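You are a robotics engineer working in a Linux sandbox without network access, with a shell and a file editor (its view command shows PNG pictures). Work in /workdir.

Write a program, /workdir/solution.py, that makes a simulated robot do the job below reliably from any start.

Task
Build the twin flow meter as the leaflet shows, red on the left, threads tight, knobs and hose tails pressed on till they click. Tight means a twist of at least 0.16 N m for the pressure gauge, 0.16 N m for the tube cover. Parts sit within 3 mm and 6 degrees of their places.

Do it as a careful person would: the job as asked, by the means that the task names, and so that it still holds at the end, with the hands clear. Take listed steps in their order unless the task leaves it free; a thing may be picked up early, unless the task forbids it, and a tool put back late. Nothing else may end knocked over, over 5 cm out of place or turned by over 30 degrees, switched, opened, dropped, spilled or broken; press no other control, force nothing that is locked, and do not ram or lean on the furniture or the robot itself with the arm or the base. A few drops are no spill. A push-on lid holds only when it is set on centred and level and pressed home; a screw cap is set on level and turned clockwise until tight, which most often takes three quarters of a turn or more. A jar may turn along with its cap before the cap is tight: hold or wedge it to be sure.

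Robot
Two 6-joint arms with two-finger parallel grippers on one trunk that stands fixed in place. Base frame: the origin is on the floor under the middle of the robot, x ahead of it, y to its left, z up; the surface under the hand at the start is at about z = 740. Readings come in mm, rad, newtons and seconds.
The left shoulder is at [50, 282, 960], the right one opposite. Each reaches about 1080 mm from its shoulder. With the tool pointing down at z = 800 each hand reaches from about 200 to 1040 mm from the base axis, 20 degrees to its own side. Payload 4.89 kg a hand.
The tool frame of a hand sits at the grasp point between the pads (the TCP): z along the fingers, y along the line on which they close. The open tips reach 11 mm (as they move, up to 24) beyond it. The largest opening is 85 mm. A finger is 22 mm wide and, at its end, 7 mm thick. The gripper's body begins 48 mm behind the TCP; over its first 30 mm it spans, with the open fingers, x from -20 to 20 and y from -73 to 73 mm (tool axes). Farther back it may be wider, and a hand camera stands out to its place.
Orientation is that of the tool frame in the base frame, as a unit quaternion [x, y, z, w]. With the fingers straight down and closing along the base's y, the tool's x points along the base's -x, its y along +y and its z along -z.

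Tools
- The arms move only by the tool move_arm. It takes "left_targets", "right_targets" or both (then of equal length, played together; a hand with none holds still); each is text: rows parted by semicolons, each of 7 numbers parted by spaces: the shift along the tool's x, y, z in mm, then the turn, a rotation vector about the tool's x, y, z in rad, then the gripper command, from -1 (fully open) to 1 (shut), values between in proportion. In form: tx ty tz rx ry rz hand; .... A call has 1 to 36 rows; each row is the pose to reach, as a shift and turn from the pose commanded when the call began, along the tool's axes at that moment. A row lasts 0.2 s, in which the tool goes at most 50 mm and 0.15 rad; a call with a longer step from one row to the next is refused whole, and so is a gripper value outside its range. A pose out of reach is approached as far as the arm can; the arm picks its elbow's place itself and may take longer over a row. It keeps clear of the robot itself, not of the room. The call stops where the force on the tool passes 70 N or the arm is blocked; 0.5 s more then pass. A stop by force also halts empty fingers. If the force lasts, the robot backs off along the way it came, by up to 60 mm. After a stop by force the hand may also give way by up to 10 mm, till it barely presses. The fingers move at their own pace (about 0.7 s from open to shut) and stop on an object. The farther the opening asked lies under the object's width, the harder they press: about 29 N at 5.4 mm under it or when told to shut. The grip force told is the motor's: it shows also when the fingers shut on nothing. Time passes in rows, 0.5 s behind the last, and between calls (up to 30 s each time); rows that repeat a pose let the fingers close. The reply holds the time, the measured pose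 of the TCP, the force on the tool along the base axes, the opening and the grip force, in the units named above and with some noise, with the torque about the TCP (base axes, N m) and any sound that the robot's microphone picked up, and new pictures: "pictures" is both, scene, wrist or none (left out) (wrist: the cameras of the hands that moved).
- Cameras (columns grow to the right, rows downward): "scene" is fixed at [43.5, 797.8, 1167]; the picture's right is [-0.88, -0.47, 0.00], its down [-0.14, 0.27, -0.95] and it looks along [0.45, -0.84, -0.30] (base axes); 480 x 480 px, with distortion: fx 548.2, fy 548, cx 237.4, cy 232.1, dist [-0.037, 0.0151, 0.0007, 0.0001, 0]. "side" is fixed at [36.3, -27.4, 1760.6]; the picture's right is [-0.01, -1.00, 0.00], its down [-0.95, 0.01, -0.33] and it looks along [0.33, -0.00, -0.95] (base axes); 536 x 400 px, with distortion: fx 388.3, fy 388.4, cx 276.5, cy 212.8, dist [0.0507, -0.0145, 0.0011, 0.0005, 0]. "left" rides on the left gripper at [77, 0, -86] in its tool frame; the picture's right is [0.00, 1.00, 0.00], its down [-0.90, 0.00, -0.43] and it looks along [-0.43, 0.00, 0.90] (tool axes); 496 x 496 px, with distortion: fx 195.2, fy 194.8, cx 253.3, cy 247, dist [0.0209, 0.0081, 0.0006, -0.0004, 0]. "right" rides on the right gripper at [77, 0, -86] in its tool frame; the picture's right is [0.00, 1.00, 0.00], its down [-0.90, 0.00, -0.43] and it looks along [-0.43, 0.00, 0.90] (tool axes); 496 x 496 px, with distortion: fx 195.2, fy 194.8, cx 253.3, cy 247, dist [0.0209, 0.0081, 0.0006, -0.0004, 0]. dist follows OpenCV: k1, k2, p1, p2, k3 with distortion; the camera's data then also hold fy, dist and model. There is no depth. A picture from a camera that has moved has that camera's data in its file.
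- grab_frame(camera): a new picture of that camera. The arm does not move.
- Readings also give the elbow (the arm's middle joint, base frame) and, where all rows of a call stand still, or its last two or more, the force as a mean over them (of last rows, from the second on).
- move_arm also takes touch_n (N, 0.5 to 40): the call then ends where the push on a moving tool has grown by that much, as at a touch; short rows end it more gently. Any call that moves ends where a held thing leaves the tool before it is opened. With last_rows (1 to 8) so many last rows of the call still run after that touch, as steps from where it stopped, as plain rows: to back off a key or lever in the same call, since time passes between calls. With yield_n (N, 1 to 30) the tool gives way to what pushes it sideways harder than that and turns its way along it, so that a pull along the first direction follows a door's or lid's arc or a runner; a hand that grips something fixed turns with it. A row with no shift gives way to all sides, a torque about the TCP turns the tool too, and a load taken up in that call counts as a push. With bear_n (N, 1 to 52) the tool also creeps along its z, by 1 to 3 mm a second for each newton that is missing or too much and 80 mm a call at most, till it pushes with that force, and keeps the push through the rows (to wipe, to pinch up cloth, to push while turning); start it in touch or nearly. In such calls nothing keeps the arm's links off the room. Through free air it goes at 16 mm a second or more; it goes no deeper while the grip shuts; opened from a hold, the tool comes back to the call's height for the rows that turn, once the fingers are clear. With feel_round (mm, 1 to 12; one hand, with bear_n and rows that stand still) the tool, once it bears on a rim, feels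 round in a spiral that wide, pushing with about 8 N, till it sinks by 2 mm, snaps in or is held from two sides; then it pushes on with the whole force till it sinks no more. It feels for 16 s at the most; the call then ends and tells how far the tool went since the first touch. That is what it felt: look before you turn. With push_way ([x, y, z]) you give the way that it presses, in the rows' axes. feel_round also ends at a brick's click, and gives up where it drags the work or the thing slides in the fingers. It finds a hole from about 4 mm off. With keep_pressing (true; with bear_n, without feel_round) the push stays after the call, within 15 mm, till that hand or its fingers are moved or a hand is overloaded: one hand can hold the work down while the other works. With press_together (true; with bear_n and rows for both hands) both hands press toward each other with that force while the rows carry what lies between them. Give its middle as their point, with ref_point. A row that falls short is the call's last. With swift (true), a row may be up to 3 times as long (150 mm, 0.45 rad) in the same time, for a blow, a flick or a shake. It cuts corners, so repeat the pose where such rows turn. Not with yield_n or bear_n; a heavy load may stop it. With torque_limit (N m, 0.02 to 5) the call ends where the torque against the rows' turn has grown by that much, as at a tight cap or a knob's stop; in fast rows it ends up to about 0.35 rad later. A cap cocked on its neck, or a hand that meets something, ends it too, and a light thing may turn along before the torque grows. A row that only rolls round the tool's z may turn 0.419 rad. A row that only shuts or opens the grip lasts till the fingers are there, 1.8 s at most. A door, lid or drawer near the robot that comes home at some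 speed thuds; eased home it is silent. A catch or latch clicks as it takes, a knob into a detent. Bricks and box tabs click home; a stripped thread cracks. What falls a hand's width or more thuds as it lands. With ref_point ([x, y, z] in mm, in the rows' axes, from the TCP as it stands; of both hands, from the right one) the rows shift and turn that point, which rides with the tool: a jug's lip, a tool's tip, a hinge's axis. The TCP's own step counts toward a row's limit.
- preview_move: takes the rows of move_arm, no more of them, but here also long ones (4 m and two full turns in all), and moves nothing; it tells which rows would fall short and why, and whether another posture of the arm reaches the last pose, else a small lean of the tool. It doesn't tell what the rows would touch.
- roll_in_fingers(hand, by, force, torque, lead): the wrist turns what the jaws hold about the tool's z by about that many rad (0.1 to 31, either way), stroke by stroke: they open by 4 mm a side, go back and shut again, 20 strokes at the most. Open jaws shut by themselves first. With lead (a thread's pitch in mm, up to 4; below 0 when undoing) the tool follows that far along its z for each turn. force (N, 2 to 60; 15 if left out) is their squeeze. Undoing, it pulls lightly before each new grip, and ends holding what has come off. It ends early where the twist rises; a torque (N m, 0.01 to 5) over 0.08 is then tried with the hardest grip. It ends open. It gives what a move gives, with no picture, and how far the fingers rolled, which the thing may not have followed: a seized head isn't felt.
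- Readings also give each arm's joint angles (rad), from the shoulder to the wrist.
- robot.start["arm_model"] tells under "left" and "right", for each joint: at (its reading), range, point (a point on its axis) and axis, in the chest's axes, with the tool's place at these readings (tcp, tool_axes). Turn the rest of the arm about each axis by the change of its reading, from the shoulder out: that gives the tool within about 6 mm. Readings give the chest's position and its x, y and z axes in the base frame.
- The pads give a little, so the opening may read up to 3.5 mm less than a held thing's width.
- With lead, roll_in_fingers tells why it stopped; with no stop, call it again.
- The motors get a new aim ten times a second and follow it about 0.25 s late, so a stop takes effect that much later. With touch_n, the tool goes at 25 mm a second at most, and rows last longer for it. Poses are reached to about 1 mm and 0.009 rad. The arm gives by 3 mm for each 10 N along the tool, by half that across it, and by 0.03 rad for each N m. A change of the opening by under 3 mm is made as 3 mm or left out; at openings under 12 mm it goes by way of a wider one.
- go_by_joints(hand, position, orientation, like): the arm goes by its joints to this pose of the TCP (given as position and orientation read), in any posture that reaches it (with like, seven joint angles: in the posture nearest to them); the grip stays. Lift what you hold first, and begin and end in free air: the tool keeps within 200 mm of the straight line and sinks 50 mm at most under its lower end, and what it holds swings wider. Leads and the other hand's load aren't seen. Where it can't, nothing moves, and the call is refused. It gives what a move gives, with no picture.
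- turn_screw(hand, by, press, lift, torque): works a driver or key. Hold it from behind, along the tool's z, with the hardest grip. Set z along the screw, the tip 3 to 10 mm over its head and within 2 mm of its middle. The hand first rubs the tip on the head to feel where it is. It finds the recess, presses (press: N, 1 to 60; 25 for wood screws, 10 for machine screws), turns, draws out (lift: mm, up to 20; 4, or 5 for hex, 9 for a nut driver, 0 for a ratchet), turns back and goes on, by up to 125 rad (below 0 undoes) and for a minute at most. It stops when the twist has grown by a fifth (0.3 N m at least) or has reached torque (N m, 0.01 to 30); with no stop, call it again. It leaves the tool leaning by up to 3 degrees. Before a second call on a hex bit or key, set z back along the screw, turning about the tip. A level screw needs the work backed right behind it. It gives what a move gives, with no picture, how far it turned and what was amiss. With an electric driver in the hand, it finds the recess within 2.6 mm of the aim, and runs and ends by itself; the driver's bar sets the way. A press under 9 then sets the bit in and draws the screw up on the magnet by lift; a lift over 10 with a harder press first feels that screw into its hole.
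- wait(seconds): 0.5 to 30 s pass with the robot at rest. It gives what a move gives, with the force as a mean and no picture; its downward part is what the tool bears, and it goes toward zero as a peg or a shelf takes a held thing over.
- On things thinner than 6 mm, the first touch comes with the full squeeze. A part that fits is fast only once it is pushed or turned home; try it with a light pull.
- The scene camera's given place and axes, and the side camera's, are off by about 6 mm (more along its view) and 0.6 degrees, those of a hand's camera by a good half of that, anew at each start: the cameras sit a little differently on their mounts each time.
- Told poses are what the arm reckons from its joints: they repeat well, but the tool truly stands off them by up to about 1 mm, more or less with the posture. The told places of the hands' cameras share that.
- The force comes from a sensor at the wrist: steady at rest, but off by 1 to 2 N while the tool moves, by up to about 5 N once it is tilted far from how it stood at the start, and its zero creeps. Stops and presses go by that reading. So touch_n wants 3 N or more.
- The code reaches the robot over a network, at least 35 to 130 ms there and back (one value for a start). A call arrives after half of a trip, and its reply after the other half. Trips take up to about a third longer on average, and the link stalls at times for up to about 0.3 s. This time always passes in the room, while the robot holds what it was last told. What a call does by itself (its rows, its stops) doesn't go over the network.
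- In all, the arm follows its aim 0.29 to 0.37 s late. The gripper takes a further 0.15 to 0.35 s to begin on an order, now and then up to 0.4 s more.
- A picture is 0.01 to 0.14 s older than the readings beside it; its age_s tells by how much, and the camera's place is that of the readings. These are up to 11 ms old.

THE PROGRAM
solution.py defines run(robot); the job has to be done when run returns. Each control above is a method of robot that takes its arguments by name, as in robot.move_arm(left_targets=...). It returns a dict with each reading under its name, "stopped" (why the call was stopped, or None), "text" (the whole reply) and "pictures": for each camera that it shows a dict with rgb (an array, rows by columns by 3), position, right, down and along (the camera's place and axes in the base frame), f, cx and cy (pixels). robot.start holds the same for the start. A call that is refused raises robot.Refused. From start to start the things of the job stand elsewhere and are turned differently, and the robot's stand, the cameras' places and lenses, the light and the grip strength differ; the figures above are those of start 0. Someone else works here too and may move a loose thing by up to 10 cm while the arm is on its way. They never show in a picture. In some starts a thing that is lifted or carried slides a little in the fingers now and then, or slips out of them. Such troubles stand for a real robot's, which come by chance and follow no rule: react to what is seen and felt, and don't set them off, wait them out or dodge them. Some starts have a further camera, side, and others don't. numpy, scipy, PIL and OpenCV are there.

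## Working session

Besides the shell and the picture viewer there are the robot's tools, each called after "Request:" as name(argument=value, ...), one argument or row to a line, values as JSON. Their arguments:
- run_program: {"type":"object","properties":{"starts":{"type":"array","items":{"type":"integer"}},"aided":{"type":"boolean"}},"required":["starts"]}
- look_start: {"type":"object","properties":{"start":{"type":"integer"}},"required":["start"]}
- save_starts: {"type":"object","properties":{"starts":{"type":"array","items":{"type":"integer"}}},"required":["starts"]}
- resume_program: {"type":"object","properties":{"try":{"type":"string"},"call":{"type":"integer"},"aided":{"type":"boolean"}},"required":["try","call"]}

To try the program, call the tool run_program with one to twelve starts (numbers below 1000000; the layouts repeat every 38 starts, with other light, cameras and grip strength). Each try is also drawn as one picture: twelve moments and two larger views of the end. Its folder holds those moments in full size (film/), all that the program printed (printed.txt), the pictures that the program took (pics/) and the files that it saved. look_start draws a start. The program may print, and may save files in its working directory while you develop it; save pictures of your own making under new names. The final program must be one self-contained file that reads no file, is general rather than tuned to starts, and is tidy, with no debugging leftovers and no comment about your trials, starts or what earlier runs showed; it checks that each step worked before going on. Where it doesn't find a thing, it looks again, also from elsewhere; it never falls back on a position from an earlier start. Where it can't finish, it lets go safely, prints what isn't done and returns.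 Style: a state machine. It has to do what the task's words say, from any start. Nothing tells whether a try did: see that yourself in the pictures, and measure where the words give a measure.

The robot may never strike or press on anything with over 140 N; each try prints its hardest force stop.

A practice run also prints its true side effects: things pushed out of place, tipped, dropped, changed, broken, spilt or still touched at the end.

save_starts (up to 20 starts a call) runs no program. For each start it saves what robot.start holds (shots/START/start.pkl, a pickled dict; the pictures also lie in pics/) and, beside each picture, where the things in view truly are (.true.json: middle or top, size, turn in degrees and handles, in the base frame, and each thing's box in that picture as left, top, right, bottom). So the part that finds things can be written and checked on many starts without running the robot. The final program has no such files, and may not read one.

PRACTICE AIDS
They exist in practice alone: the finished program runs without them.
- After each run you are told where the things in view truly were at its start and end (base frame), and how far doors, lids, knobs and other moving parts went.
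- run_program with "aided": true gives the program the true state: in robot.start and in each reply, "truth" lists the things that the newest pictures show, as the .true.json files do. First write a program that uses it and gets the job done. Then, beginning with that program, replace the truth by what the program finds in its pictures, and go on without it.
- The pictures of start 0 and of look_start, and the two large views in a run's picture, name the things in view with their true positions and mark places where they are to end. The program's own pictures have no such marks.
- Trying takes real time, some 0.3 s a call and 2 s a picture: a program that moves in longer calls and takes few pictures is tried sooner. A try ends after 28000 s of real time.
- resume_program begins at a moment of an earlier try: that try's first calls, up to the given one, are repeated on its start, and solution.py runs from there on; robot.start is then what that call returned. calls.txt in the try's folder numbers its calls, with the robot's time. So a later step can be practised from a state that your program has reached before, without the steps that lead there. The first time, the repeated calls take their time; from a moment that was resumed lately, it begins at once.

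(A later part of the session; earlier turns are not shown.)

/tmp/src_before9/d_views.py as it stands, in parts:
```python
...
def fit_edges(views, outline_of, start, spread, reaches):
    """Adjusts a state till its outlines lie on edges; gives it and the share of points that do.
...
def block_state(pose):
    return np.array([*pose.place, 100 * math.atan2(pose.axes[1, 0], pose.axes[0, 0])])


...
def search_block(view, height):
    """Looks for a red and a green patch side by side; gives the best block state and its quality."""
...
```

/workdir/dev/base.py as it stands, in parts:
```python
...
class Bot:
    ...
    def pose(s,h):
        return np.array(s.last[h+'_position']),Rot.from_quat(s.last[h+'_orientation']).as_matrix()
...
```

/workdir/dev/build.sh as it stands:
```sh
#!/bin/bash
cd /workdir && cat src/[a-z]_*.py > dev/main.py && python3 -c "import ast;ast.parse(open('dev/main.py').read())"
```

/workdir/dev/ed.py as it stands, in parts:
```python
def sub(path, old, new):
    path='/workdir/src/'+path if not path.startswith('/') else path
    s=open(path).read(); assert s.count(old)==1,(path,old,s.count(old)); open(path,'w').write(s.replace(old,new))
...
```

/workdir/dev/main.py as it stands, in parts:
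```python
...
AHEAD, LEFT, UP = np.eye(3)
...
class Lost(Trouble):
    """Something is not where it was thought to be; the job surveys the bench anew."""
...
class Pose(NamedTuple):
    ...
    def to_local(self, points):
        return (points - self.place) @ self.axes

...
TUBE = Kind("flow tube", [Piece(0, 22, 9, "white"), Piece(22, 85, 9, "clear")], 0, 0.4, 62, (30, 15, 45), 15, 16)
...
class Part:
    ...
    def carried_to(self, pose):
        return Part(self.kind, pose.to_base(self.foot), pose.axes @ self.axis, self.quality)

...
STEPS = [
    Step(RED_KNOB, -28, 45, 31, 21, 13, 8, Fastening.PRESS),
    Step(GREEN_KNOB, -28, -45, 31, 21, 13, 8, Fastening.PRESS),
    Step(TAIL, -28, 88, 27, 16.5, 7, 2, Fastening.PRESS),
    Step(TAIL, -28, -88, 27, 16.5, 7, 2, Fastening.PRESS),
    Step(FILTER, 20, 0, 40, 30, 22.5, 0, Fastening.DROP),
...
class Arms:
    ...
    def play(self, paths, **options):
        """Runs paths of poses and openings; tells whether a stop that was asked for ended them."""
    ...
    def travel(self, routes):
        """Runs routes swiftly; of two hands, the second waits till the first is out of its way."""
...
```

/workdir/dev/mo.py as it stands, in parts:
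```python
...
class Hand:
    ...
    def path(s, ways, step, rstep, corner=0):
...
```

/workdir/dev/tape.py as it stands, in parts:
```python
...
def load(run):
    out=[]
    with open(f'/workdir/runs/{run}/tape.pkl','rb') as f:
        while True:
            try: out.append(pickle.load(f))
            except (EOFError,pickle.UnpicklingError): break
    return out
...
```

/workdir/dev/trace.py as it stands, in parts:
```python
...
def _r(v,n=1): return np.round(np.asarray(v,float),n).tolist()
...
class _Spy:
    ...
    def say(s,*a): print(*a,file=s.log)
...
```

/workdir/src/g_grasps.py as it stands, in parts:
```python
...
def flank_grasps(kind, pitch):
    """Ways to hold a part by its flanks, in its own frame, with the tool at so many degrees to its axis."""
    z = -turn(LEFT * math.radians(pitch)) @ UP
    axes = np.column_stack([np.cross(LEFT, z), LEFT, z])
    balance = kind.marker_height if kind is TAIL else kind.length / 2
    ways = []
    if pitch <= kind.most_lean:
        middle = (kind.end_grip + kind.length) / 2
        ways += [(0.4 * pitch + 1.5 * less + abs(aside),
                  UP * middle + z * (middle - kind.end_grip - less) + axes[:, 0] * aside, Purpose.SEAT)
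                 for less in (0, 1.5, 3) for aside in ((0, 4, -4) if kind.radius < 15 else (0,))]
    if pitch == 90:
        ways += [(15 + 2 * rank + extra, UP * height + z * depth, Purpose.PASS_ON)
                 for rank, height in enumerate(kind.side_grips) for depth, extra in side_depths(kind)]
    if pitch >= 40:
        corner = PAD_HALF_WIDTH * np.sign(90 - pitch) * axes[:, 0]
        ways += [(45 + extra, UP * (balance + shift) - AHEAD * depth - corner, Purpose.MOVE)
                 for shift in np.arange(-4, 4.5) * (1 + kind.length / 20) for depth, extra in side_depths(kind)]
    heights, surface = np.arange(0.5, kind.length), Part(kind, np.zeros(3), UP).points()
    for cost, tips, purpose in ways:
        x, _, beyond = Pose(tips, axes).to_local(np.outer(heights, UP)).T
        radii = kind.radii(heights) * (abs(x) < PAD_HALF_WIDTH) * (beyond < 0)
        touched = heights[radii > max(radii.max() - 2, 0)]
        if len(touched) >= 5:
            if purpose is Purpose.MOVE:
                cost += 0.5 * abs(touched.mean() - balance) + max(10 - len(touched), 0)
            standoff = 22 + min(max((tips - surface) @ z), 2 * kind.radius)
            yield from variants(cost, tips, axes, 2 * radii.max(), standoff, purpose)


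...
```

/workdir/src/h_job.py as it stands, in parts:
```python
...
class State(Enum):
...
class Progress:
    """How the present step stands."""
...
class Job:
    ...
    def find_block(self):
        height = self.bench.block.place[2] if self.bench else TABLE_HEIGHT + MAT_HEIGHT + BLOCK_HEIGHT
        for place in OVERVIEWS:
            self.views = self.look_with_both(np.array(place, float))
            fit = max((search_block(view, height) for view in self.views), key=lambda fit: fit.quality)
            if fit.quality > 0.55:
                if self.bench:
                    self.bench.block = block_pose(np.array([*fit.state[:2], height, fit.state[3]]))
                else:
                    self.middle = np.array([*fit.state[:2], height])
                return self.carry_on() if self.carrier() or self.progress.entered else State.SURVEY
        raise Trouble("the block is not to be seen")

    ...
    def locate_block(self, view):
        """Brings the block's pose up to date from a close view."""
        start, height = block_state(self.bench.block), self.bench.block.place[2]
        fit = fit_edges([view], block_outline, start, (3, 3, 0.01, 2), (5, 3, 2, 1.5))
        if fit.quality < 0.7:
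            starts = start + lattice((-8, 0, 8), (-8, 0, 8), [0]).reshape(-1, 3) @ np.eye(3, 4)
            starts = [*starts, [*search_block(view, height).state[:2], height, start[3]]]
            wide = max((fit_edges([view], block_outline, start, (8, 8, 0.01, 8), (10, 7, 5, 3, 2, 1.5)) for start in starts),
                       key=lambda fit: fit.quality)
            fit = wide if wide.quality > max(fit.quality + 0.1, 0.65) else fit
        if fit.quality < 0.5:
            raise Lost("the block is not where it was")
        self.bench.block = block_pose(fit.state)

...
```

```bash
cd /workdir; cat src/a_geometry.py src/c_arms.py; cat dev/x_drop.py dev/lg.sh dev/tape.py
```

```text
"""Builds the twin flow meter with two arms and their hand cameras.

The job is a state machine (class Job, at the end of the file). It finds the
block, calibrates both hand cameras on it, surveys the bench, and then takes
the leaflet's steps in order: locate a part, pick it, pass it to the other hand
if it lies on its side, seat it, press or screw it home, and check it.

Lengths are in mm, angles in rad unless a name says degrees, forces in N.
"""
import copy
import heapq
import itertools
import math
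from dataclasses import dataclass
from enum import Enum, auto
from functools import cache, partial
from typing import NamedTuple

import cv2
import numpy as np
from scipy import ndimage
from scipy.spatial.transform import Rotation

AHEAD, LEFT, UP = np.eye(3)


class Trouble(Exception):
    """A step did not go as planned; the job recovers and tries again."""


class Lost(Trouble):
    """Something is not where it was thought to be; the job surveys the bench anew."""


# --------------------------------------------------------------------------
# Geometry
# --------------------------------------------------------------------------

def norm(vectors):
    return np.sqrt(np.sum(np.square(vectors), axis=-1))


def unit(vectors):
    return vectors / np.maximum(norm(vectors), 1e-9)[..., None]


def turn(rotation_vector):
    return Rotation.from_rotvec(rotation_vector).as_matrix()


def frame(z, x):
    """Axes with the given z, and with x as near to the given x as can be."""
    z = unit(z)
    x = unit(x - z * (x @ z))
    return np.column_stack([x, np.cross(z, x), z])


def upright_frame(z):
    """Axes with the given z and a level y."""
    return frame(z, UP if abs(z[2]) < 0.999 else AHEAD)


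def heading(degrees):
    return np.array([math.cos(math.radians(degrees)), math.sin(math.radians(degrees)), 0.0])


def circle(count):
    return np.array([heading(360 * index / count) for index in range(count)])


def downward(degrees=180):
    """The tool pointing down, with its camera toward that heading."""
    return frame(-UP, heading(degrees))


def degrees_between(a, b):
    return math.degrees(math.acos(np.clip(a @ b, -1, 1)))


def angle_between(axes, other_axes):
    return math.acos(np.clip((np.sum(axes * other_axes) - 1) / 2, -1, 1))


def lattice(xs, ys, zs):
    """All points with these coordinates, indexed by x, y and z."""
    return np.stack(np.meshgrid(xs, ys, zs, indexing="ij"), -1).astype(float)


def box_distance(points, low, high):
    outside = np.maximum(np.subtract(low, points), np.subtract(points, high))
    return norm(np.maximum(outside, 0)) + np.minimum(outside.max(-1), 0)


def cylinder_distance(points, foot, axis, length, radius):
    along = (points - foot) @ axis
    radial = norm(points - foot - along[..., None] * axis) - radius
    axial = np.maximum(-along, along - length)
    return np.hypot(np.maximum(radial, 0), np.maximum(axial, 0)) + np.minimum(np.maximum(radial, axial), 0)


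class Pose(NamedTuple):
    place: np.ndarray
    axes: np.ndarray

    def to_base(self, points):
        return self.place + np.asarray(points, float) @ self.axes.T

    def to_local(self, points):
        return (points - self.place) @ self.axes

    def shifted(self, offset):
        return Pose(self.place + offset, self.axes)

    def backed(self, distance):
        return self.shifted(-distance * self.axes[:, 2])


# --------------------------------------------------------------------------
# Arms and grippers
# --------------------------------------------------------------------------

FULLY_OPEN = 85.0
ARM_BASE = np.array([60.0, 420.0, 960.0])
UPPER_ARM, FOREARM, WRIST_OFFSET, WRIST_LINK, TOOL_LENGTH = 425.0, 392.0, 134.0, 100.0, 242.0
ROLL_LIMIT = 2.9
BASE_KEEP_OUT = 290.0
PAD_HALF_WIDTH = 11.0
CAMERA_PLACE = np.array([77.0, 0, -86])
BODY_BOXES = [((-40, 40), (-40, 40), (-200, -90)),     # the gripper's body and the wrist
              ((38, 95), (-17, 17), (-122, -78)),      # the camera on its arm
              ((-56, -20), (-19, 19), (-122, -77))]    # the box opposite to it


def tip_length(gap):
    """How far the finger tips reach beyond the TCP at this opening."""
    return math.sqrt(57.5 ** 2 - (37 - (85.3 - min(gap, FULLY_OPEN)) / 2) ** 2) - 33


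def finger_boxes(gap):
    """Pads and links of both fingers, as x, y and z ranges in the tool frame."""
    half, end = gap / 2, tip_length(gap)
    boxes = [((-PAD_HALF_WIDTH, PAD_HALF_WIDTH), (half, half + 7.5), (end - 37.5, end)),
             ((-8, 8), (half, half + 14), (end - 30, end - 6)),
             ((-13.5, 13.5), (half, half + 16), (end - 45, end - 30)),
             ((-13.5, 13.5), (half, half + 26), (end - 60, end - 42)),
             ((-20, 20), (half, max(half + 31, 64)), (-95, end - 58))]
    return boxes + [(x, (-y[1], -y[0]), z) for x, y, z in boxes]


@cache
def hand_points(gap):
    """Points on those surfaces of gripper and camera that can meet something, in the tool frame."""
    points = []
    for box in finger_boxes(gap) + BODY_BOXES:
        spacing = 6 if box[2][1] > -25 else 14
        grid = lattice(*(np.linspace(a, b, max(2, round((b - a) / spacing) + 1)) for a, b in box))
        points += [grid[:, :, -1].reshape(-1, 3), grid[[0, -1]][:, [0, -1], :-1].reshape(-1, 3)]
    return np.vstack(points)


@cache
def tip_points(gap):
    points = hand_points(gap)
    return points[points[:, 2] == points[:, 2].max()]


def hand_distance(pose, gap, points):
    local = pose.to_local(points)
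    return np.min([box_distance(local, *zip(*box)) for box in finger_boxes(gap) + BODY_BOXES], axis=0)


class Hand:
    """One arm: its newest readings, its camera's calibration and what it holds."""

    def __init__(self, name, side):
        self.name, self.side = name, side
        self.mirror = np.array([1, side, 1])
        self.gap = FULLY_OPEN
        self.mount = np.zeros(6)
        self.casts = []
        self.load = None

    def read(self, reply):
        axes = Rotation.from_quat(reply[self.name + "_orientation"]).as_matrix()
        self.pose = self.commanded = Pose(np.array(reply[self.name + "_position"], float), axes)
        self.width = reply[self.name + "_width"]
        self.force = np.array(reply[self.name + "_contact_force"], float)
        self.torque = np.array(reply[self.name + "_wrist_torque"], float)

    def wrist(self, place, z):
        """Wrist centre from the arm's base, pitch axis and wrist axis, mirrored onto the left arm."""
        centre = (place - TOOL_LENGTH * z) * self.mirror - ARM_BASE
        pan = -math.atan2(centre[1], centre[0]) - math.asin(min(1, WRIST_OFFSET / norm(centre[:2])))
        pitch_axis = np.array([math.sin(pan), math.cos(pan), 0])
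        return centre, pitch_axis, unit(np.cross(z * self.mirror, pitch_axis))

    def roll(self, pose):
        """The last joint's angle at this pose."""
        wrist_axis = self.wrist(pose.place, pose.axes[:, 2])[2]
        x, z = pose.axes[:, 0] * self.mirror, pose.axes[:, 2] * self.mirror
        return math.atan2(x @ np.cross(z, wrist_axis), -x @ wrist_axis)

    def rolled(self, place, z, roll):
        """The pose at this place and direction with the last joint at that angle."""
        wrist_axis = self.wrist(place, z)[2]
        x = math.sin(roll) * np.cross(z * self.mirror, wrist_axis) - math.cos(roll) * wrist_axis
        return Pose(place, frame(z, x * self.mirror))

    def wrist_points(self, pose):
        """Middles of the three wrist housings in the base frame."""
        centre, pitch_axis, wrist_axis = self.wrist(pose.place, pose.axes[:, 2])
        second = centre - WRIST_LINK * wrist_axis
        return (np.array([centre, second, second + WRIST_OFFSET * pitch_axis]) + ARM_BASE) * self.mirror

    def turn_in_store(self):
        """How far the last joint can still turn clockwise."""
        return self.roll(self.pose) * self.side + ROLL_LIMIT

    def reaches(self, pose):
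        centre, pitch_axis, wrist_axis = self.wrist(pose.place, pose.axes[:, 2])
        span = norm(centre - WRIST_LINK * wrist_axis + WRIST_OFFSET * pitch_axis)
        nearest = min(norm(centre[:2]), norm((pose.place * self.mirror - ARM_BASE)[:2]))
        return (nearest > BASE_KEEP_OUT and 170 < span < UPPER_ARM + FOREARM - 25
                and abs(pose.axes[:, 2] * self.mirror @ pitch_axis) < 0.95 and abs(self.roll(pose)) < ROLL_LIMIT)

    def line(self, start, goal, step, twist):
        """Poses from start to goal, at most step and twist apart, with the last joint turning evenly."""
        rolls = self.roll(start), self.roll(goal)
        count = max(1, math.ceil(norm(goal.place - start.place) / step))
        while True:
            poses = [self.rolled(start.place + t * (goal.place - start.place),
                                 unit(start.axes[:, 2] + t * (goal.axes[:, 2] - start.axes[:, 2])),
                                 rolls[0] + t * (rolls[1] - rolls[0])) for t in np.linspace(0, 1, count + 1)]
            turns = Rotation.from_matrix([pose.axes for pose in poses])
            largest = (turns[:-1].inv() * turns[1:]).magnitude().max()
            if largest <= twist:
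                return poses[1:]
            count = max(count + 1, math.ceil(count * largest / twist))

    def rows(self, path):
        """The text for move_arm of a path of poses and openings."""
        rows, last = [], np.zeros(3)
        for pose, gap in path:
            twist = Rotation.from_matrix(self.commanded.axes.T @ pose.axes).as_rotvec()
            last = twist + unit(twist) * math.tau * round((last - twist) @ unit(twist) / math.tau)
            numbers = [*self.commanded.to_local(pose.place), *last, np.clip(1 - 2 * gap / FULLY_OPEN, -1, 1)]
            rows.append(" ".join(f"{number:.4f}" for number in numbers))
        return ";".join(rows)

    def hang(self, axes):
        """How far gripper, camera and load hang under the TCP at this orientation."""
        lowest = (hand_points(round(self.width)) @ axes[2]).min()
        if self.load:
            ends = self.load.foot + np.outer([0, self.load.kind.length], self.load.axis)
            lowest = min(lowest, (ends @ axes[2]).min() - self.load.kind.radius * norm((axes @ self.load.axis)[:2]))
        return -lowest


class Arms:
    """Moves the two hands and takes their pictures."""

    def __init__(self, robot):
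        self.robot = robot
        self.left, self.right = self.hands = Hand("left", 1), Hand("right", -1)
        self.clicks = 0
        self.read(robot.start)

    def read(self, reply):
        self.reply = reply
        self.clicks += sum(line.startswith("heard") and ("snap" in line or "click" in line)
                           for line in reply.get("text", "").splitlines())
        for hand in self.hands:
            hand.read(reply)

    def other(self, hand):
        return self.right if hand is self.left else self.left

    def play(self, paths, **options):
        """Runs paths of poses and openings; tells whether a stop that was asked for ended them."""
        length = max(map(len, paths.values()))
        paths = {hand: path + path[-1:] * (length - len(path)) for hand, path in paths.items()}
        for first in range(0, length, 36):
            pieces = {hand: path[first:first + 36] for hand, path in paths.items()}
            targets = {hand.name + "_targets": hand.rows(piece) for hand, piece in pieces.items()}
            try:
                self.read(self.robot.move_arm(**targets, **options))
            except self.robot.Refused as refusal:
                raise Trouble(f"a move was refused: {refusal}")
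            stopped = self.reply["stopped"]
            for hand, piece in pieces.items():
                goal, hand.gap = piece[-1]
                held_back = norm(hand.force) > 6 and 1.2 < norm(goal.place - hand.pose.place) < 12
                if held_back and not stopped and "bear_n" not in options:
                    hand.commanded = goal
            if "out of reach" in self.reply["text"]:
                raise Trouble("a pose was out of reach")
            if stopped and "left the tool" in stopped:
                raise Lost("the part slipped out of the fingers")
            if stopped and {"touch_n", "torque_limit", "feel_round"} & set(options):
                return True
            if stopped:
                raise Trouble(stopped)
        return False

    def glide(self, hand, goal, gap=None, step=45, twist=0.14, **options):
        """A straight move of one hand at an easy pace."""
        gap = hand.gap if gap is None else gap
        return self.play({hand: [(pose, gap) for pose in hand.line(hand.pose, goal, step, twist)]}, **options)

    def swing(self, hand, goal, gap):
        """A swift straight move of an empty hand, for when it has to turn a long way."""
        self.play({hand: [(pose, gap) for pose in hand.line(hand.pose, goal, 50, 0.4) + [goal]]}, swift=True)
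        if norm(goal.place - hand.pose.place) > 0.8:
            self.glide(hand, goal)

    def grip(self, hand, gap):
        self.play({hand: [(hand.pose, gap)]})

    def twist(self, hand, angle, lead=0, **options):
        """Turns the tool clockwise about its own axis, going forward by the lead for each rad."""
        start, angles = hand.commanded, np.linspace(0, angle, math.ceil(abs(angle) / 0.41) + 1)[1:]
        poses = [Pose(start.backed(-lead * angle).place, start.axes @ turn(UP * angle)) for angle in angles]
        return self.play({hand: [(pose, hand.gap) for pose in poses]}, **options)

    def route(self, hand, goal, floor, gap=None):
        """A path that rises till all of the hand is above the floor, crosses over, and comes down on the goal."""
        def lifted(pose):
            return pose.shifted(UP * max(0, floor + hand.hang(pose.axes) - pose.place[2]))

        start, end = lifted(hand.pose), lifted(goal)
        across, upright, twist = (45, 40, 0.25) if hand.load else (95, 60, 0.38)
        poses = [lifted(pose) for pose in hand.line(start, end, across, twist)]
        if end.place[2] > goal.place[2] + 1:
            poses += [end] + hand.line(end, goal, upright, twist)
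        path = [(pose, hand.gap if gap is None else gap) for pose in poses + [goal]]
        if start.place[2] > hand.pose.place[2] + 1:
            path = [(pose, hand.gap) for pose in hand.line(hand.pose, start, upright, twist) + [start]] + path
        return path

    def travel(self, routes):
        """Runs routes swiftly; of two hands, the second waits till the first is out of its way."""
        if len(routes) == 2:
            (_, leading), (follower, path) = routes.items()
            for _ in leading:
                pairs = zip(leading + leading[-1:] * len(path), path + path[-1:] * len(leading))
                if min(norm((a.place - b.place)[:2]) for (a, _), (b, _) in pairs) > 260:
                    break
                path = [(follower.pose, follower.gap)] + path
            routes = {**routes, follower: path}
        self.play(routes, swift=True)

    def falls_short(self, hand, path):
        """Asks the robot whether it could follow a path."""
        every = math.ceil(len(path) / 36)
        try:
            reply = self.robot.preview_move(**{hand.name + "_targets": hand.rows(path[::-every][::-1])})
        except self.robot.Refused:
            return True
        return "fall short" in reply["text"]

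    def wait(self, seconds):
        self.read(self.robot.wait(seconds=seconds))

    def look(self, hand):
        return View(hand, self.robot.grab_frame(camera=hand.name)["pictures"][hand.name])




# ---- experiment: how far do dropped parts travel
def run(robot):
    import json
    job=Job(robot); arms=job.arms; out=open('drops.txt','w',buffering=1)
    state=State.FIND_BLOCK
    while state is not State.CHOOSE: state=getattr(job,state.name.lower())()
    b=job.bench; rng=np.random.default_rng(int(abs(b.block.place[0]*1000))); lost=0
    small=(TAIL,TAIL,TAIL,RED_KNOB,GREEN_KNOB,FILTER,RED_FLOAT,GREEN_FLOAT)
    for trial in range(36):
        try:
            job.progress=Progress(); kind=small[rng.integers(len(small))]
            offers=[o for o in job.offers(b,[p for p in b.loose if p.kind is kind]) if o.cost<110]
            if not offers: continue
            _,part,hand=offers[0]; job.part,job.hand=part,hand; job.steps=[s for s in STEPS if s.kind is kind]
            job.grasp=job.plan(hand,part)
            if not job.grasp: continue
            job.pick()
            extra=rng.choice([0,0,40,100]); speed=rng.choice([0,100,225]); way=heading(rng.uniform(0,360))
            for k in range(30):
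                spot=b.mat.to_base((rng.uniform(-100,50),rng.uniform(-60,210)*hand.side,0))
                pose=Pose(spot,hand.pose.axes); pose=pose.shifted(UP*arms.left.hang.__func__(hand,pose.axes))
                if all(arm_strain(hand,pose.shifted(UP*80+way*d))<10 for d in (-90,0,90)): break
            pts=np.vstack([hand_points(round(hand.width+20)),hand.load.points()]); solids=b.solids(spot,400)
            line=[way*d for d in np.linspace(-1,1,7)*speed*0.4]
            while min(s(np.vstack([pose.to_base(pts)+o for o in line])).min() for s in solids)<15 or b.intrusion(np.vstack([pose.to_base(pts)+o for o in line]))>5: pose=pose.shifted(UP*5)
            pose=pose.shifted(UP*extra)
            job.bring(pose.shifted(line[0])); w=hand.width
            if not job.holds(hand): raise Lost('slipped')
            load=hand.load.carried_to(pose); z=load.extent()[0]-b.mat.place[2]; under=float(b.support(load.middle))-b.mat.place[2]
            path=[(pose.shifted(way*speed*0.2*k),0 if k<0 else w+20) for k in (-1,0,1,2)]
            try: arms.play({hand:path})
            except Trouble: pass
            hand.load=None; arms.wait(2)
            job.withdraw(hand); views=[]; truth=[]
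            for place in ((job.middle[0]+70,job.middle[1],1000),):
                hands=sorted(arms.hands,key=lambda h:h.pose.place[1]*h.side)
                job.send({h:Pose(np.array(place)+150*h.side*LEFT,downward()) for h in hands},FULLY_OPEN)
                for h in hands:
                    r=robot.grab_frame(camera=h.name); views.append(View(h,r['pictures'][h.name])); truth+=r['truth']
            others=[p for p in b.loose if p.kind is kind]
            T=[t for t in truth if _NAMES.get(t['name']) is kind and all(norm(p.middle-t['centre'])>12 for p in others)]
            end=T and b.mat.to_local(np.array(T[0]['centre'])).round().tolist()
            print(json.dumps(dict(kind=kind.name,z=round(z),under=round(under),speed=int(speed),way=way.round(2).tolist()[:2],at=b.mat.to_local(load.middle).round().tolist()[:2],end=end,tilt=T and T[0]['tilt'],held=round(load.lean))),file=out)
            if T and end[2]>-30:
                c=np.array(T[0]['centre']); hand=job.hand=arms.left if c[1]>0 else arms.right; views=[]
                for dy in (50,-50):
                    p=Pose(np.array([c[0]+30,c[1]+dy,900]),downward())
                    if arm_strain(hand,p)<math.inf: job.bring(p); views.append(arms.look(hand))
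                if views:
                    p=b.refined(fit_part(search_pose(kind,c,views,(T[0]['foot_top_z'][0]-1,T[0]['foot_top_z'][0]+2)),views),views,views); b.loose.append(p)
        except Trouble as e:
            print('#',e,file=out)
            for h in arms.hands: h.load=None
            if job.part in b.loose: b.loose.remove(job.part)
            try: job.recover()
            except Trouble: pass
#!/bin/bash
# lg.sh RUN_start : log without move lines, one line per state
grep -v '^    #' /workdir/runs/$1/log.txt | sed 's/np.float64//g' | awk '/^[A-Z]/{printf "\n%s",$0; next}{printf " |%s",$0}' | sed 's/  */ /g' | cut -c1-${2:-260}
"""Load a run's tape: list of (name, kwargs, reply) with pictures decoded lazily."""
import pickle, cv2, numpy as np, sys
sys.path.insert(0,'/workdir/dev')
def load(run):
    out=[]
    with open(f'/workdir/runs/{run}/tape.pkl','rb') as f:
        while True:
            try: out.append(pickle.load(f))
            except (EOFError,pickle.UnpicklingError): break
    return out
def rgb(p):
    im=cv2.imdecode(p['rgb'],1); full=np.zeros((496,496,3),np.uint8); full[:len(im)]=im; return full
def decoded(r):
    r=dict(r); r['pictures']={k:dict(p,rgb=rgb(p)) for k,p in (r.get('pictures') or {}).items()}; return r
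def sheet(run, calls, name='/tmp/s.png', crop=None, scale=1, cols=3):
    T=load(run) if isinstance(run,str) else run; ims=[]
    for c in calls:
        for p in T[c][2]['pictures'].values():
            im=rgb(p)[:376,:,::-1]
            if crop: im=im[crop[1]:crop[3],crop[0]:crop[2]]
            im=cv2.resize(im,None,fx=scale,fy=scale,interpolation=cv2.INTER_CUBIC).copy(); cv2.putText(im,str(c),(3,14),0,.5,(255,0,255),1); ims.append(im)
    while len(ims)%cols and len(ims)>cols: ims.append(ims[0]*0)
    cv2.imwrite(name,np.vstack([np.hstack(ims[i:i+cols]) for i in range(0,len(ims),cols)]))
def shots(T,a,b): return [i for i in range(a,min(b,len(T))) if T[i][0]=='grab_frame']
```

```bash
cd /workdir; cat src/d_views.py; grep -n -B25 -A25 "did not go in" runs/019_start237/log.txt | cut -c1-200
```

```text
# --------------------------------------------------------------------------
# Pictures
# --------------------------------------------------------------------------

# Ranges of hue (degrees), saturation and value, after white balance.
COLOURS = {
    "red": ((-14, 12), (0.45, 2), (0.08, 2)),
    "green": ((118, 158), (0.39, 2), (0.10, 2)),
    "brass": ((35, 58), (0.42, 2), (0.10, 2)),
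    "bronze": ((27, 36), (0.33, 0.60), (0.15, 2)),
    "dark": ((-99, 399), (-1, 0.26), (-1, 0.33)),
    "white": ((-99, 399), (-1, 0.14), (0.50, 2)),
    "clear": ((-99, 399), (-1, 2), (-1, 2)),
    "blue mat": ((208, 234), (0.24, 0.55), (0.15, 2)),
    "green mat": ((128, 165), (0.14, 0.33), (0.18, 2)),
    "yellow mat": ((40, 49), (0.42, 0.63), (0.40, 2)),
    "table": ((-99, 399), (-1, 0.11), (0.33, 2)),
}
COLOUR_SOFTNESS = (4, 0.08, 0.06)
MATS = ("blue mat", "green mat", "yellow mat")
MAT_BRIGHTNESS = 140     # pictures that show the blue mat darker than this are brightened
USEFUL_ROWS = 376        # below these, a hand camera sees only its gripper


def sample(image, pixels, interpolation=cv2.INTER_LINEAR):
    """The image's values at any array of pixel positions; zero outside of it."""
    flat = pixels.reshape(-1, 2).astype(np.float32)
    values = cv2.remap(image, np.resize(flat, (len(flat) // 512 + 1, 512, 2)), None, interpolation)
    return np.float32(values.reshape(-1, *image.shape[2:])[:len(flat)]).reshape(pixels.shape[:-1] + image.shape[2:])


def colour_cast(pixels):
    """A camera's tint, as the grey things among these pixels suggest it."""
    pale = pixels[(pixels.max(1) < 250) & (pixels.min(1) > 70)]
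    tints, cast = pale / pale.mean(1, keepdims=True), np.ones(3, np.float32)
    for tolerance in (0.32, 0.2, 0.12):
        grey = tints[np.ptp(tints / cast, axis=1) < tolerance]
        if len(grey) > 200:
            cast = np.median(grey, axis=0)
    return cast


def colour_map(image, name):
    """How well each pixel has the named colour, from 0 to 255."""
    hsv = cv2.cvtColor(cv2.GaussianBlur(np.float32(image), (0, 0), 0.6) / 255, cv2.COLOR_RGB2HSV)
    hsv[..., 0] = (hsv[..., 0] + 60) % 360 - 60
    fit = 255
    for channel, (low, high), softness in zip(cv2.split(hsv), COLOURS[name], COLOUR_SOFTNESS):
        fit = fit * np.clip(np.minimum(channel - low, high - channel) / softness + 1, 0, 1)
    return cv2.convertScaleAbs(fit)


def brightened(rgb):
    """Makes up for the short exposure of a picture with much white in it."""
    mat = rgb[::3, ::3].max(2)[colour_map(rgb[::3, ::3], "blue mat") > 200]
    return cv2.convertScaleAbs(rgb, alpha=np.clip(MAT_BRIGHTNESS / np.median(mat), 1, 1.4) if len(mat) > 500 else 1)


class View:
    """A white-balanced picture of a hand camera, with the calibrated pose of that camera."""

    def __init__(self, hand, picture):
        self.hand = hand
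        self.focal = np.array([picture["f"], picture["fy"]], np.float32)
        self.middle = np.array([picture["cx"], picture["cy"]], np.float32)
        self.distortion = [float(k) for k in picture["dist"][:4]]
        axes = np.column_stack([picture[name] for name in ("right", "down", "along")])
        self.told = Pose(np.array(picture["position"], float), Rotation.from_matrix(axes).as_matrix())
        self.correct(hand.mount)
        rgb = np.float32(picture["rgb"][:USEFUL_ROWS])
        self.unhidden = np.zeros(rgb.shape[:2], np.uint8)
        self.unhidden[4:-6, 4:-4] = 1
        for box in finger_boxes(hand.width):
            outline = self.project(hand.pose.to_base(lattice(*box).reshape(-1, 3)))
            cv2.fillConvexPoly(self.unhidden, cv2.convexHull(outline.round().astype(np.int32)), 0)
        hand.casts.append(colour_cast(rgb[self.unhidden > 0][::7]))
        self.image = brightened(rgb / np.median(hand.casts, axis=0))
        self.maps = {}

    def correct(self, mount):
        """Applies the mount's error: a shift in mm and a turn in hundredths of a rad."""
        self.place = self.told.to_base(mount[:3])
        self.axes = self.told.axes @ turn(mount[3:] / 100)

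    def project(self, points):
        local = (points - self.place.astype(points.dtype)) @ self.axes.astype(points.dtype)
        depth = np.maximum(local[..., 2], 1)
        x, y = np.clip(local[..., 0] / depth, -2, 2), np.clip(local[..., 1] / depth, -2, 2)
        k1, k2, p1, p2 = self.distortion
        r2 = x * x + y * y
        gain = 1 + r2 * (k1 + k2 * r2) + 2 * (p1 * y + p2 * x)
        return np.stack([x * gain + p2 * r2, y * gain + p1 * r2], -1) * self.focal + self.middle

    def shows(self, points):
        return sample(self.unhidden, self.project(points), cv2.INTER_NEAREST) > 0

    def colour(self, name, pixels):
        """How well each of these pixels has that colour, from 0 to 1."""
        if name not in self.maps:
            self.maps[name] = colour_map(self.image, name)
        return sample(self.maps[name], pixels) / 255


def colour_shares(views, grid, names, nearness):
    """For each colour and each place of a grid, the share of views that show it there; near views count most."""
    grid = np.float32(grid)
    shares, total = dict.fromkeys(names, 0), 1e-6
    for view in views:
        pixels = view.project(grid)
        weight = sample(view.unhidden, pixels, cv2.INTER_NEAREST) * (200 / norm(grid - np.float32(view.place))) ** nearness
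        total += weight
        for name in shares:
            shares[name] += weight * view.colour(name, pixels)
    return {name: share / total for name, share in shares.items()}


class Outline(NamedTuple):
    """Points on edges as one view sees them, their outward normals, and how much each counts."""
    points: np.ndarray
    normals: np.ndarray
    weights: np.ndarray
    colours: tuple = ()


def find_edges(view, outline, reach):
    """Searches across each outline point; gives the edges' pixels, their normals and weights."""
    pixels = view.project(outline.points)
    along = unit(view.project(outline.points + 0.1 * unit(np.cross(outline.normals, outline.points - view.place))) - pixels)
    across = along[:, ::-1] * [1, -1]
    across *= np.sign(np.sum(across * (view.project(outline.points + outline.normals) - pixels), 1))[:, None]
    steps = np.arange(-reach - 1, reach + 1.01, 0.5)
    line = pixels[:, None] + steps[:, None] * across[:, None]
    colours = sum(sample(view.image, line + k * along[:, None], cv2.INTER_CUBIC) for k in (-0.7, 0, 0.7)) / 3
    slope = norm(colours[:, 2:] - colours[:, :-2])
    before, here, after = slope[:, :-2], slope[:, 1:-1], slope[:, 2:]
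    peaks = np.where((here >= before) & (here >= after), here * np.exp(-0.7 * (steps[2:-2] / reach) ** 2), 0)
    for name, which in outline.colours:
        inside, outside = (view.colour(name, line[which, 2:-2] + k * across[which, None]) for k in (-1.5, 1.5))
        peaks[which] *= 0.15 + 0.85 * inside * (1 - 0.8 * outside * (name != "clear"))
    best = np.arange(len(pixels)), peaks.argmax(1)
    bend = np.minimum(before[best] - 2 * here[best] + after[best], -1e-6)
    shift = steps[2:-2][best[1]] + np.clip(0.25 * (before[best] - after[best]) / bend, -0.5, 0.5)
    return pixels + shift[:, None] * across, across, outline.weights * np.clip(peaks[best] / 10 - 0.25, 0, 1)


class Fit(NamedTuple):
    state: np.ndarray
    quality: float


def fit_edges(views, outline_of, start, spread, reaches):
    """Adjusts a state till its outlines lie on edges; gives it and the share of points that do.

    The spread tells how far each number of the state may be expected to lie from its start.
    """
    start, spread = np.array(start, float), np.array(spread, float)
    state = start

    def misses(trial):
        return np.concatenate([np.sum((view.project(outline_of(trial, view).points) - pixels) * across, 1)
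                               for view, (pixels, across, _) in zip(views, edges)])

    for reach in reaches:
        edges = [find_edges(view, outline_of(state, view), reach) for view in views]
        weights = np.concatenate([weight for _, _, weight in edges])
        miss = misses(state)
        slopes = np.column_stack([(misses(state + 0.01 * way) - miss) / 0.01 for way in np.eye(len(state))])
        step = np.zeros(len(state))
        for _ in range(5):
            robust = weights / (1 + ((miss + slopes @ step) / (0.25 * reach)) ** 2)
            normal = slopes.T @ (slopes * robust[:, None]) + np.diag(spread ** -2)
            step = -np.linalg.solve(normal, slopes.T @ (robust * miss) + (state - start) / spread ** 2)
        state = state + step
    expected = sum(outline_of(state, view).weights.sum() for view in views)
    return Fit(state, weights @ np.exp(-misses(state) ** 2) / max(expected, 8))


# --------------------------------------------------------------------------
# Finding the block
# --------------------------------------------------------------------------

def rectangle_edges(x, y, count):
    shares = np.linspace(0.12, 0.88, count)
    points = [(np.interp(t, (0, 1), x), side, 0) for side in y for t in shares]
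    points += [(side, np.interp(t, (0, 1), y), 0) for side in x for t in shares]
    return np.array(points), np.repeat([[0, -1, 0], [0, 1, 0], [-1, 0, 0], [1, 0, 0]], count, 0)


FACE_POINTS, FACE_NORMALS = map(np.vstack, zip(
    rectangle_edges((-46.8, 46.8), (-104.2, 104.2), 12),
    rectangle_edges((-42, -16), (10, 22), 4),
    rectangle_edges((-42, -16), (-22, -10), 4)))


def block_pose(state):
    """The block's state is the middle of its top and its turn in hundredths of a rad."""
    return Pose(state[:3], turn(UP * state[3] / 100))


def block_state(pose):
    return np.array([*pose.place, 100 * math.atan2(pose.axes[1, 0], pose.axes[0, 0])])


def block_outline(state, view):
    """The edges of the block's top and of the red and green patches on it."""
    if len(state) > 4:
        view.correct(state[4:])
    pose = block_pose(state)
    points = pose.to_base(FACE_POINTS)
    return Outline(points, FACE_NORMALS @ pose.axes.T, view.shows(points) * 1.0)


def search_block(view, height):
    """Looks for a red and a green patch side by side; gives the best block state and its quality."""
    grid = lattice(np.arange(100, 750), np.arange(-500, 500), [height])[:, :, 0]
    pixels = view.project(np.float32(grid))
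    patches = []
    for name in ("red", "green"):
        _, _, stats, middles = cv2.connectedComponentsWithStats(np.uint8(view.colour(name, pixels) > 0.5))
        sized = (stats[:, cv2.CC_STAT_AREA] > 100) & (stats[:, cv2.CC_STAT_AREA] < 520)
        patches.append([grid[0, 0] + (row, column, 0) for column, row in middles[sized]])
    fits = [Fit(np.zeros(4), 0)]
    for red, green in itertools.product(*patches):
        if abs(norm(red - green) - 32) < 7:
            ahead = np.cross(unit(red - green), UP)
            start = [*((red + green) / 2 + 29 * ahead), 100 * math.atan2(ahead[1], ahead[0])]
            fits.append(fit_edges([view], block_outline, start, (8, 8, 8, 10), (8, 6, 4, 3, 2, 1.5)))
    return max(fits, key=lambda fit: fit.quality)


def guess_mount(hand, views, height):
    """From views with the camera on opposite sides of the block, tells the camera's shift from the block's place."""
    seen = np.array([search_block(view, height).state for view in views])
    rows = [np.hstack([np.eye(3), -view.axes]) for view in views] + [np.eye(3, 6, 3) / 5]
    answer = np.linalg.lstsq(np.vstack(rows), [*seen[:, :3].ravel(), 0, 0, 0])[0]
    hand.mount = hand.mount + [*answer[3:], 0, 0, 0]
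    return np.array([*answer[:3], seen[:, 3].mean()])


def calibrate(hand, views, block, height_spread):
    """Fits the camera's mount and the block to several views of one hand; gives the block and the quality."""
    spread = (20, 20, height_spread, 10, 4, 4, 7, 0.8, 0.8, 0.8)
    start = np.array([*block, *hand.mount])
    state, quality = fit_edges(views, block_outline, start, spread, (9, 7, 5, 3, 2, 1.5, 1.5))
    hand.mount = state[4:]
    for view in views:
        view.correct(hand.mount)
    return Fit(state[:4], quality)


446-    #418 581.8 l1 [406.2, 234.2, 779.6] w35.3 F[1.0, 0.0, 0.0] Tz0.00 
447-    #419 583.1 l3 [406.3, 234.4, 810.2] w35.3 F[1.0, -0.0, -1.0] Tz-0.01 
448-HAND_OVER right tube cover #419 t583 pic86 left
449-    #420 586.4 l13 [498.7, -1.4, 969.1] w35.3 F[1.0, 1.0, 2.0] Tz-0.10 
450-    #421 588.6 r7 [497.1, -111.7, 1062.8] w50.5 F[1.0, 1.0, 2.0] Tz0.01 
451-    #422 590.7 r3 [498.5, -73.0, 1022.4] w50.5 F[1.0, 1.0, 2.0] Tz0.09 
452-    #423 593.2 r9 [498.2, -48.2, 998.1] w50.5 F[1.0, 1.0, 2.0] Tz0.04 {'touch_n': 4.0}
453-    #424 595.1 r1 [498.3, -47.9, 998.7] w35.3 F[1.0, 1.0, 3.0] Tz-0.09 
454-    #425 596.4 l1 [498.8, -1.5, 968.9] w47.1 F[1.0, 0.0, 2.0] Tz-0.06 
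455-    #426 597.9 l4 [498.7, 48.5, 1018.3] w47.1 F[1.0, 0.0, 2.0] Tz-0.09 
456-SEAT right tube cover #426 t598 pic86 right
457-    #427 600.2 l7 [601.2, 599.1, 998.6] w47.1 F[1.0, -0.0, -1.0] Tz-0.01 
458-    #429 602.8 r9 [439.8, 49.6, 899.0] w35.3 F[-0.0, 0.0, 0.0] Tz0.01 
459-    #430 604.8 r10 [439.6, 49.5, 885.4] w35.3 F[0.0, 0.0, 1.0] Tz-0.01 {'touch_n': 4.0} stopped in row 7 (right hand): touch
460-    #432 607.6 r10 [493.0, -16.2, 983.2] w35.3 F[0.0, 1.0, 0.0] Tz0.01 
461-  block [468.7, 49.9, 0.4] q0.86
462-  load err[0.3, -0.3, 3.9] lean 0/1
463-    #434 608.6 r1 [492.8, -14.9, 976.8] w35.3 F[0.0, 0.0, 0.0] Tz0.00 
464-    #435 612.1 r14 [493.0, -16.3, 907.5] w35.3 F[0.0, 0.0, 0.0] Tz0.02 {'touch_n': 4.0}
465-  block [468.9, 49.8, 0.3] q0.84
466-  load err[0.2, -0.4, 9.2] lean 0/0
467-    #437 613.1 r1 [493.2, -16.2, 902.4] w35.3 F[0.0, 0.0, 0.0] Tz-0.02 
468-    #438 614.3 r7 [493.2, -17.0, 899.7] w35.3 F[0.0, 0.0, 1.0] Tz-0.02 {'touch_n': 4.0} stopped in row 3 (right hand): touch
469-    #439 615.7 r7 [493.2, -17.0, 899.7] w35.3 F[0.0, 0.0, 1.0] Tz-0.01 {'touch_n': 8.0} stopped in row 4 (right hand): touch
470-    #440 620.8 r2 [493.1, -17.0, 899.6] w35.3 F[1.0, 2.0, 2.0] Tz-0.04 {'bear_n': 8, 'feel_round': 4} the right tool went since the first touch: [-0.1, -0.1, -0.1] stopped in row 2 (right hand): i
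471:  TROUBLE the right tube cover did not go in
472-RECOVER right tube cover #440 t621 pic88 right
473-    #441 623.5 r10 [492.9, -17.5, 1008.4] w35.3 F[0.0, 0.0, -1.0] Tz-0.03 
474-SEAT right tube cover #441 t624 pic88 right
475-    #443 625.8 r7 [440.0, 49.9, 901.0] w35.3 F[0.0, 0.0, 0.0] Tz0.01 
476-    #444 627.3 r10 [440.1, 50.0, 895.1] w35.3 F[0.0, 0.0, 1.0] Tz-0.01 {'touch_n': 4.0} stopped in row 5 (right hand): touch
477-    #446 630.1 r10 [493.3, -16.5, 991.8] w35.3 F[0.0, 0.0, 0.0] Tz-0.01 
478-  block [468.2, 48.6, -0.4] q0.85
479-  load err[0.3, -0.3, -0.2] lean 0/0
480-    #448 631.1 r1 [491.4, -17.9, 987.3] w35.3 F[0.0, 0.0, 0.0] Tz0.00 
481-    #449 634.8 r15 [491.6, -17.1, 916.7] w35.3 F[-0.0, 0.0, 0.0] Tz-0.01 {'touch_n': 4.0}
482-  block [468.4, 48.5, -0.5] q0.86
483-  load err[0.5, 0.1, -0.3] lean 0/0
484-    #451 635.8 r1 [492.3, -17.7, 912.3] w35.3 F[-0.0, 0.0, 0.0] Tz0.00 
485-    #452 637.5 r7 [492.3, -17.3, 907.1] w35.3 F[0.0, 0.0, 1.0] Tz-0.01 {'touch_n': 4.0} stopped in row 5 (right hand): touch
486-    #453 638.9 r6 [492.3, -17.4, 907.1] w35.3 F[1.0, 0.0, 1.0] Tz-0.01 {'touch_n': 8.0} stopped in row 4 (right hand): touch
487-    #454 644.6 r2 [492.0, -18.8, 899.6] w35.3 F[1.0, 2.0, 1.0] Tz0.00 {'bear_n': 8, 'feel_round': 4} the right tool went since the first touch: [-0.1, -0.3, -0.1] stopped in row 2 (right hand): it
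488-SCREW right tube cover #454 t645 pic90 right
489-    #455 645.9 r1 [492.0, -18.8, 899.6] w45.6 F[0.0, 0.0, 1.0] Tz-0.02 
490-    #456 648.6 r10 [491.9, -18.2, 888.4] w45.6 F[0.0, 1.0, 1.0] Tz0.00 
491-    #457 649.9 r1 [492.1, -18.5, 888.5] w36.5 F[-2.0, -2.0, 1.0] Tz-0.01 
492-    #458 653.6 r15 [492.1, -18.5, 887.1] w36.5 F[-0.0, -0.0, 0.0] Tz0.04 {'torque_limit': 0.1}
493-SCREW right tube cover #458 t654 pic90 right
494-    #459 654.9 r1 [492.1, -18.5, 887.0] w46.4 F[0.0, 0.0, 0.0] Tz0.00 
495-    #460 658.7 r16 [492.1, -17.1, 887.0] w46.4 F[-0.0, 0.0, 0.0] Tz-0.01 
496-    #461 660.9 r1 [492.6, -18.2, 887.0] w36.5 F[0.0, -4.0, 1.0] Tz-0.01 
```

```bash
cd /workdir; cat dev/t_poses.py; cat dev/ed.py; export OMP_NUM_THREADS=1 OPENBLAS_NUM_THREADS=1; bash dev/build.sh; time python3 dev/t_poses.py 2>&1 | tail -40
```

```text
"""planner chains for odd poses"""
import sys,time; sys.path.insert(0,'/workdir/dev')
from surveys import *
class R: pass
run='019_start253'; V,b,things=survey(run); b.map_clutter(V); T=load(run); r=R(); r.start=T[0][2]; job=Job(r); job.bench=b; job.middle=b.mat.to_base((-40,0,36))
b.loose=[p for p in b.loose if p.kind in (TUBE,)]
def rest(kind,xy,axis,floor=0):
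    p=Part(kind,b.mat.to_base((*xy,0))-axis*kind.length/2,axis); p.foot=p.foot+UP*(b.mat.place[2]+floor-p.extent()[0]); return p
for name,p in (('gauge down',rest(GAUGE,(70,30),-UP)),('gauge down front',rest(GAUGE,(-40,160),-UP)),('gauge rim',rest(GAUGE,(70,30),heading(40))),('gauge rim',rest(GAUGE,(-40,-160),heading(200))),
               ('knob down',rest(RED_KNOB,(53,-47),-UP)),('knob down',rest(RED_KNOB,(0,187),-UP)),('tail behind',rest(TAIL,(131,77),LEFT,-3)),('tail behind',rest(TAIL,(131,-140),-LEFT,-3)),
               ('tail on block',rest(TAIL,(-60,-17),LEFT,36)),('tail on block',rest(TAIL,(-47,25),heading(70),36)),('knob on block',rest(RED_KNOB,(-49,-55),heading(30),36)),('float on block',rest(RED_FLOAT,(-40,-57),heading(100),36)),('tube lying',rest(TUBE,(55,0),heading(100))),('tube lying',rest(TUBE,(-40,160),heading(10)))):
    out=[]; t=time.time()
    for k in range(4):
        b.loose.append(p); offers=job.offers(b,[p])
        if not offers: out.append('NONE'); b.loose.remove(p); break
        h=offers[0].hand; g=next(job.free_grasps(b,h,p)); b.loose.remove(p)
        out.append('%s c%.0f t%.0f w%.0f'%(g.purpose.name,g.cost,degrees_between(g.pose.axes[:,2],-UP),g.width))
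        if g.purpose is not Purpose.MOVE: break
        h.load=g.part.held_in(g.pose); h.width=g.width; pose=next(ranked_placements(b,h,free_spots(b,h,p.middle)),None)
        if not pose: out.append('no spot'); h.load=None; break
        p=h.load.carried_to(pose); h.load=None; out.append('-> lean %.0f at %s tool t%.0f fall %.1f'%(p.lean,r1(b.mat.to_local(p.middle)[:2],0),degrees_between(pose.axes[:,2],-UP),p.extent()[0]-b.mat.place[2]))
    print(name,'|',' '.join(out),'(%.0f s)'%(time.time()-t),flush=True)
def sub(path, old, new):
    path='/workdir/src/'+path if not path.startswith('/') else path
    s=open(path).read(); assert s.count(old)==1,(path,old,s.count(old)); open(path,'w').write(s.replace(old,new))
def between(path, a, b, new):
    "replace from a up to (not including) b; b None = to the end"
    path='/workdir/src/'+path if not path.startswith('/') else path
    s=open(path).read(); assert s.count(a)==1,(path,a,s.count(a)); i=s.index(a); j=s.index(b,i+1) if b else len(s)
    open(path,'w').write(s[:i]+new+s[j:])
gauge down | MOVE c60 t30 w50 -> lean 90 at [-60.0, -165.0] tool t60 fall 11.3 PASS_ON c27 t0 w17 (2 s)
gauge down front | MOVE c59 t30 w50 -> lean 90 at [-60.0, -165.0] tool t60 fall 11.3 PASS_ON c27 t0 w17 (2 s)
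gauge rim | PASS_ON c38 t0 w17 (1 s)
gauge rim | PASS_ON c33 t0 w17 (0 s)
knob down | MOVE c65 t30 w27 -> lean 90 at [-40.0, 165.0] tool t60 fall 15.7 PASS_ON c18 t0 w27 (2 s)
knob down | MOVE c65 t30 w27 -> lean 90 at [-80.0, 165.0] tool t60 fall 15.7 PASS_ON c19 t0 w27 (2 s)
tail behind | MOVE c81 t0 w46 -> lean 90 at [70.0, -55.0] tool t0 fall 0.0 PASS_ON c34 t0 w17 (1 s)
tail behind | MOVE c81 t0 w46 -> lean 90 at [70.0, -55.0] tool t0 fall 0.0 PASS_ON c34 t0 w17 (1 s)
tail on block | PASS_ON c36 t0 w17 (0 s)
tail on block | MOVE c100 t15 w8 -> lean 90 at [-50.0, 165.0] tool t15 fall 0.0 PASS_ON c24 t0 w17 (5 s)
knob on block | MOVE c83 t21 w27 -> lean 90 at [-40.0, -165.0] tool t15 fall 0.0 PASS_ON c21 t0 w27 (1 s)
float on block | PASS_ON c108 t0 w10 (1 s)
tube lying | PASS_ON c32 t0 w18 (0 s)
tube lying | PASS_ON c25 t0 w18 (0 s)
real	0m20.241s
user	0m19.728s
sys	0m0.271s
```

```bash
cd /workdir; export OMP_NUM_THREADS=1 OPENBLAS_NUM_THREADS=1
python3 - <<'E'
import sys; sys.path.insert(0,'dev')
from ed import *
sub('g_grasps.py',"ways += [(45 + extra, UP * (balance + shift)","ways += [(45 + extra + max(pitch - 135, 0), UP * (balance + shift)")
E
bash dev/build.sh; time python3 dev/t_poses.py 2>&1 | head -6
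```

```text
gauge down | MOVE c66 t45 w50 -> lean 90 at [-70.0, -165.0] tool t45 fall 0.0 PASS_ON c28 t0 w17 (2 s)
gauge down front | MOVE c64 t45 w50 -> lean 90 at [-70.0, -165.0] tool t45 fall 0.0 PASS_ON c28 t0 w17 (1 s)
gauge rim | PASS_ON c38 t0 w17 (1 s)
gauge rim | PASS_ON c33 t0 w17 (0 s)
knob down | MOVE c79 t45 w27 -> lean 90 at [60.0, 55.0] tool t45 fall 0.0 PASS_ON c23 t0 w27 (1 s)
knob down | MOVE c80 t30 w27 -> lean 90 at [-80.0, 165.0] tool t60 fall 15.7 PASS_ON c19 t0 w27 (2 s)
real	0m10.774s
user	0m10.558s
sys	0m0.244s
```

```bash
cd /workdir; export OMP_NUM_THREADS=1 OPENBLAS_NUM_THREADS=1
python3 - <<'E'
import sys; sys.path.insert(0,'dev')
from ed import *
sub('g_grasps.py',"(45 + extra + max(pitch - 135, 0),","(45 + extra + 30 * (pitch > 135),")
sub('h_job.py',"""            fit = max((search_block(view, height) for view in self.views), key=lambda fit: fit.quality)
""","""            fits = [search_block(view, height) for view in self.views]
            if self.bench:
                fits += [refit_block(view, block_state(self.bench.block)) for view in self.views]
            fit = max(fits, key=lambda fit: fit.quality)
""")
sub('h_job.py',"""            wide = max((fit_edges([view], block_outline, start, (8, 8, 0.01, 8), (10, 7, 5, 3, 2, 1.5)) for start in starts),
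                       key=lambda fit: fit.quality)
""","""            wide = max((refit_block(view, start) for start in starts), key=lambda fit: fit.quality)
""")
sub('d_views.py',"""def guess_mount(""",'''def refit_block(view, state):
    """Fits the block to a view from a state that may be some mm off."""
    return fit_edges([view], block_outline, state, (8, 8, 0.01, 8), (10, 7, 5, 3, 2, 1.5))


def guess_mount(''')
E
cat > dev/x_slip.py <<'E'


# ---- harness: lets go of the load in mid-carry on some steps; skips steps whose part is gone
def SETUP(job):
    arms=job.arms; say=arms.robot.say; travel=arms.travel
    rng=np.random.default_rng(int(abs(arms.left.pose.place[0]*10+arms.right.pose.place[0]*1000)))
    chosen=set(rng.choice(12,4,replace=False,p=np.array([2,2,1,1,1,4,2,2,1,1,2,2])/21).tolist()); say('HARNESS steps',sorted(chosen))
    def slipping(routes):
        index=len(STEPS)-len(job.steps)
        for hand,path in routes.items():
            if hand.load and len(routes)==1 and index in chosen and len(path)>4 and rng.random()<0.7:
                ok=[k for k in range(1,len(path)-1) if job.bench.mat.to_local(path[k+1][0].place)[0]>-50]
                if not ok: continue
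                k=ok[rng.integers(len(ok))]; chosen.discard(index); w=hand.width; load=hand.load
                say('  DROP',load.kind.name,_r(job.bench.mat.to_local(load.carried_to(path[k+1][0]).middle),0),'lean %.0f'%load.carried_to(path[k+1][0]).lean)
                arms.play({hand:path[:k]+[(path[k][0],w+14),(path[k+1][0],w+14)]+[(path[k+1][0],w+14)]*2},swift=True)
                hand.load=None
                raise Lost('harness let go')
        travel(routes)
    arms.travel=slipping
    choose=job.choose; fails=[0]
    def choosing():
        try:
            r=choose()
            if r is State.INSPECT: fails[0]=0
            return r
        except Lost:
            fails[0]+=1
            if fails[0]>=3:
                fails[0]=0; s=job.steps.pop(0); say('  SKIP',s); job.progress=Progress()
                if s.kind is TUBE: job.steps=[t for t in job.steps if t.y!=s.y]
            raise
    job.choose=choosing
E
bash dev/try.sh dev/x_slip.py
```

```text
2093 dev/main.py
```

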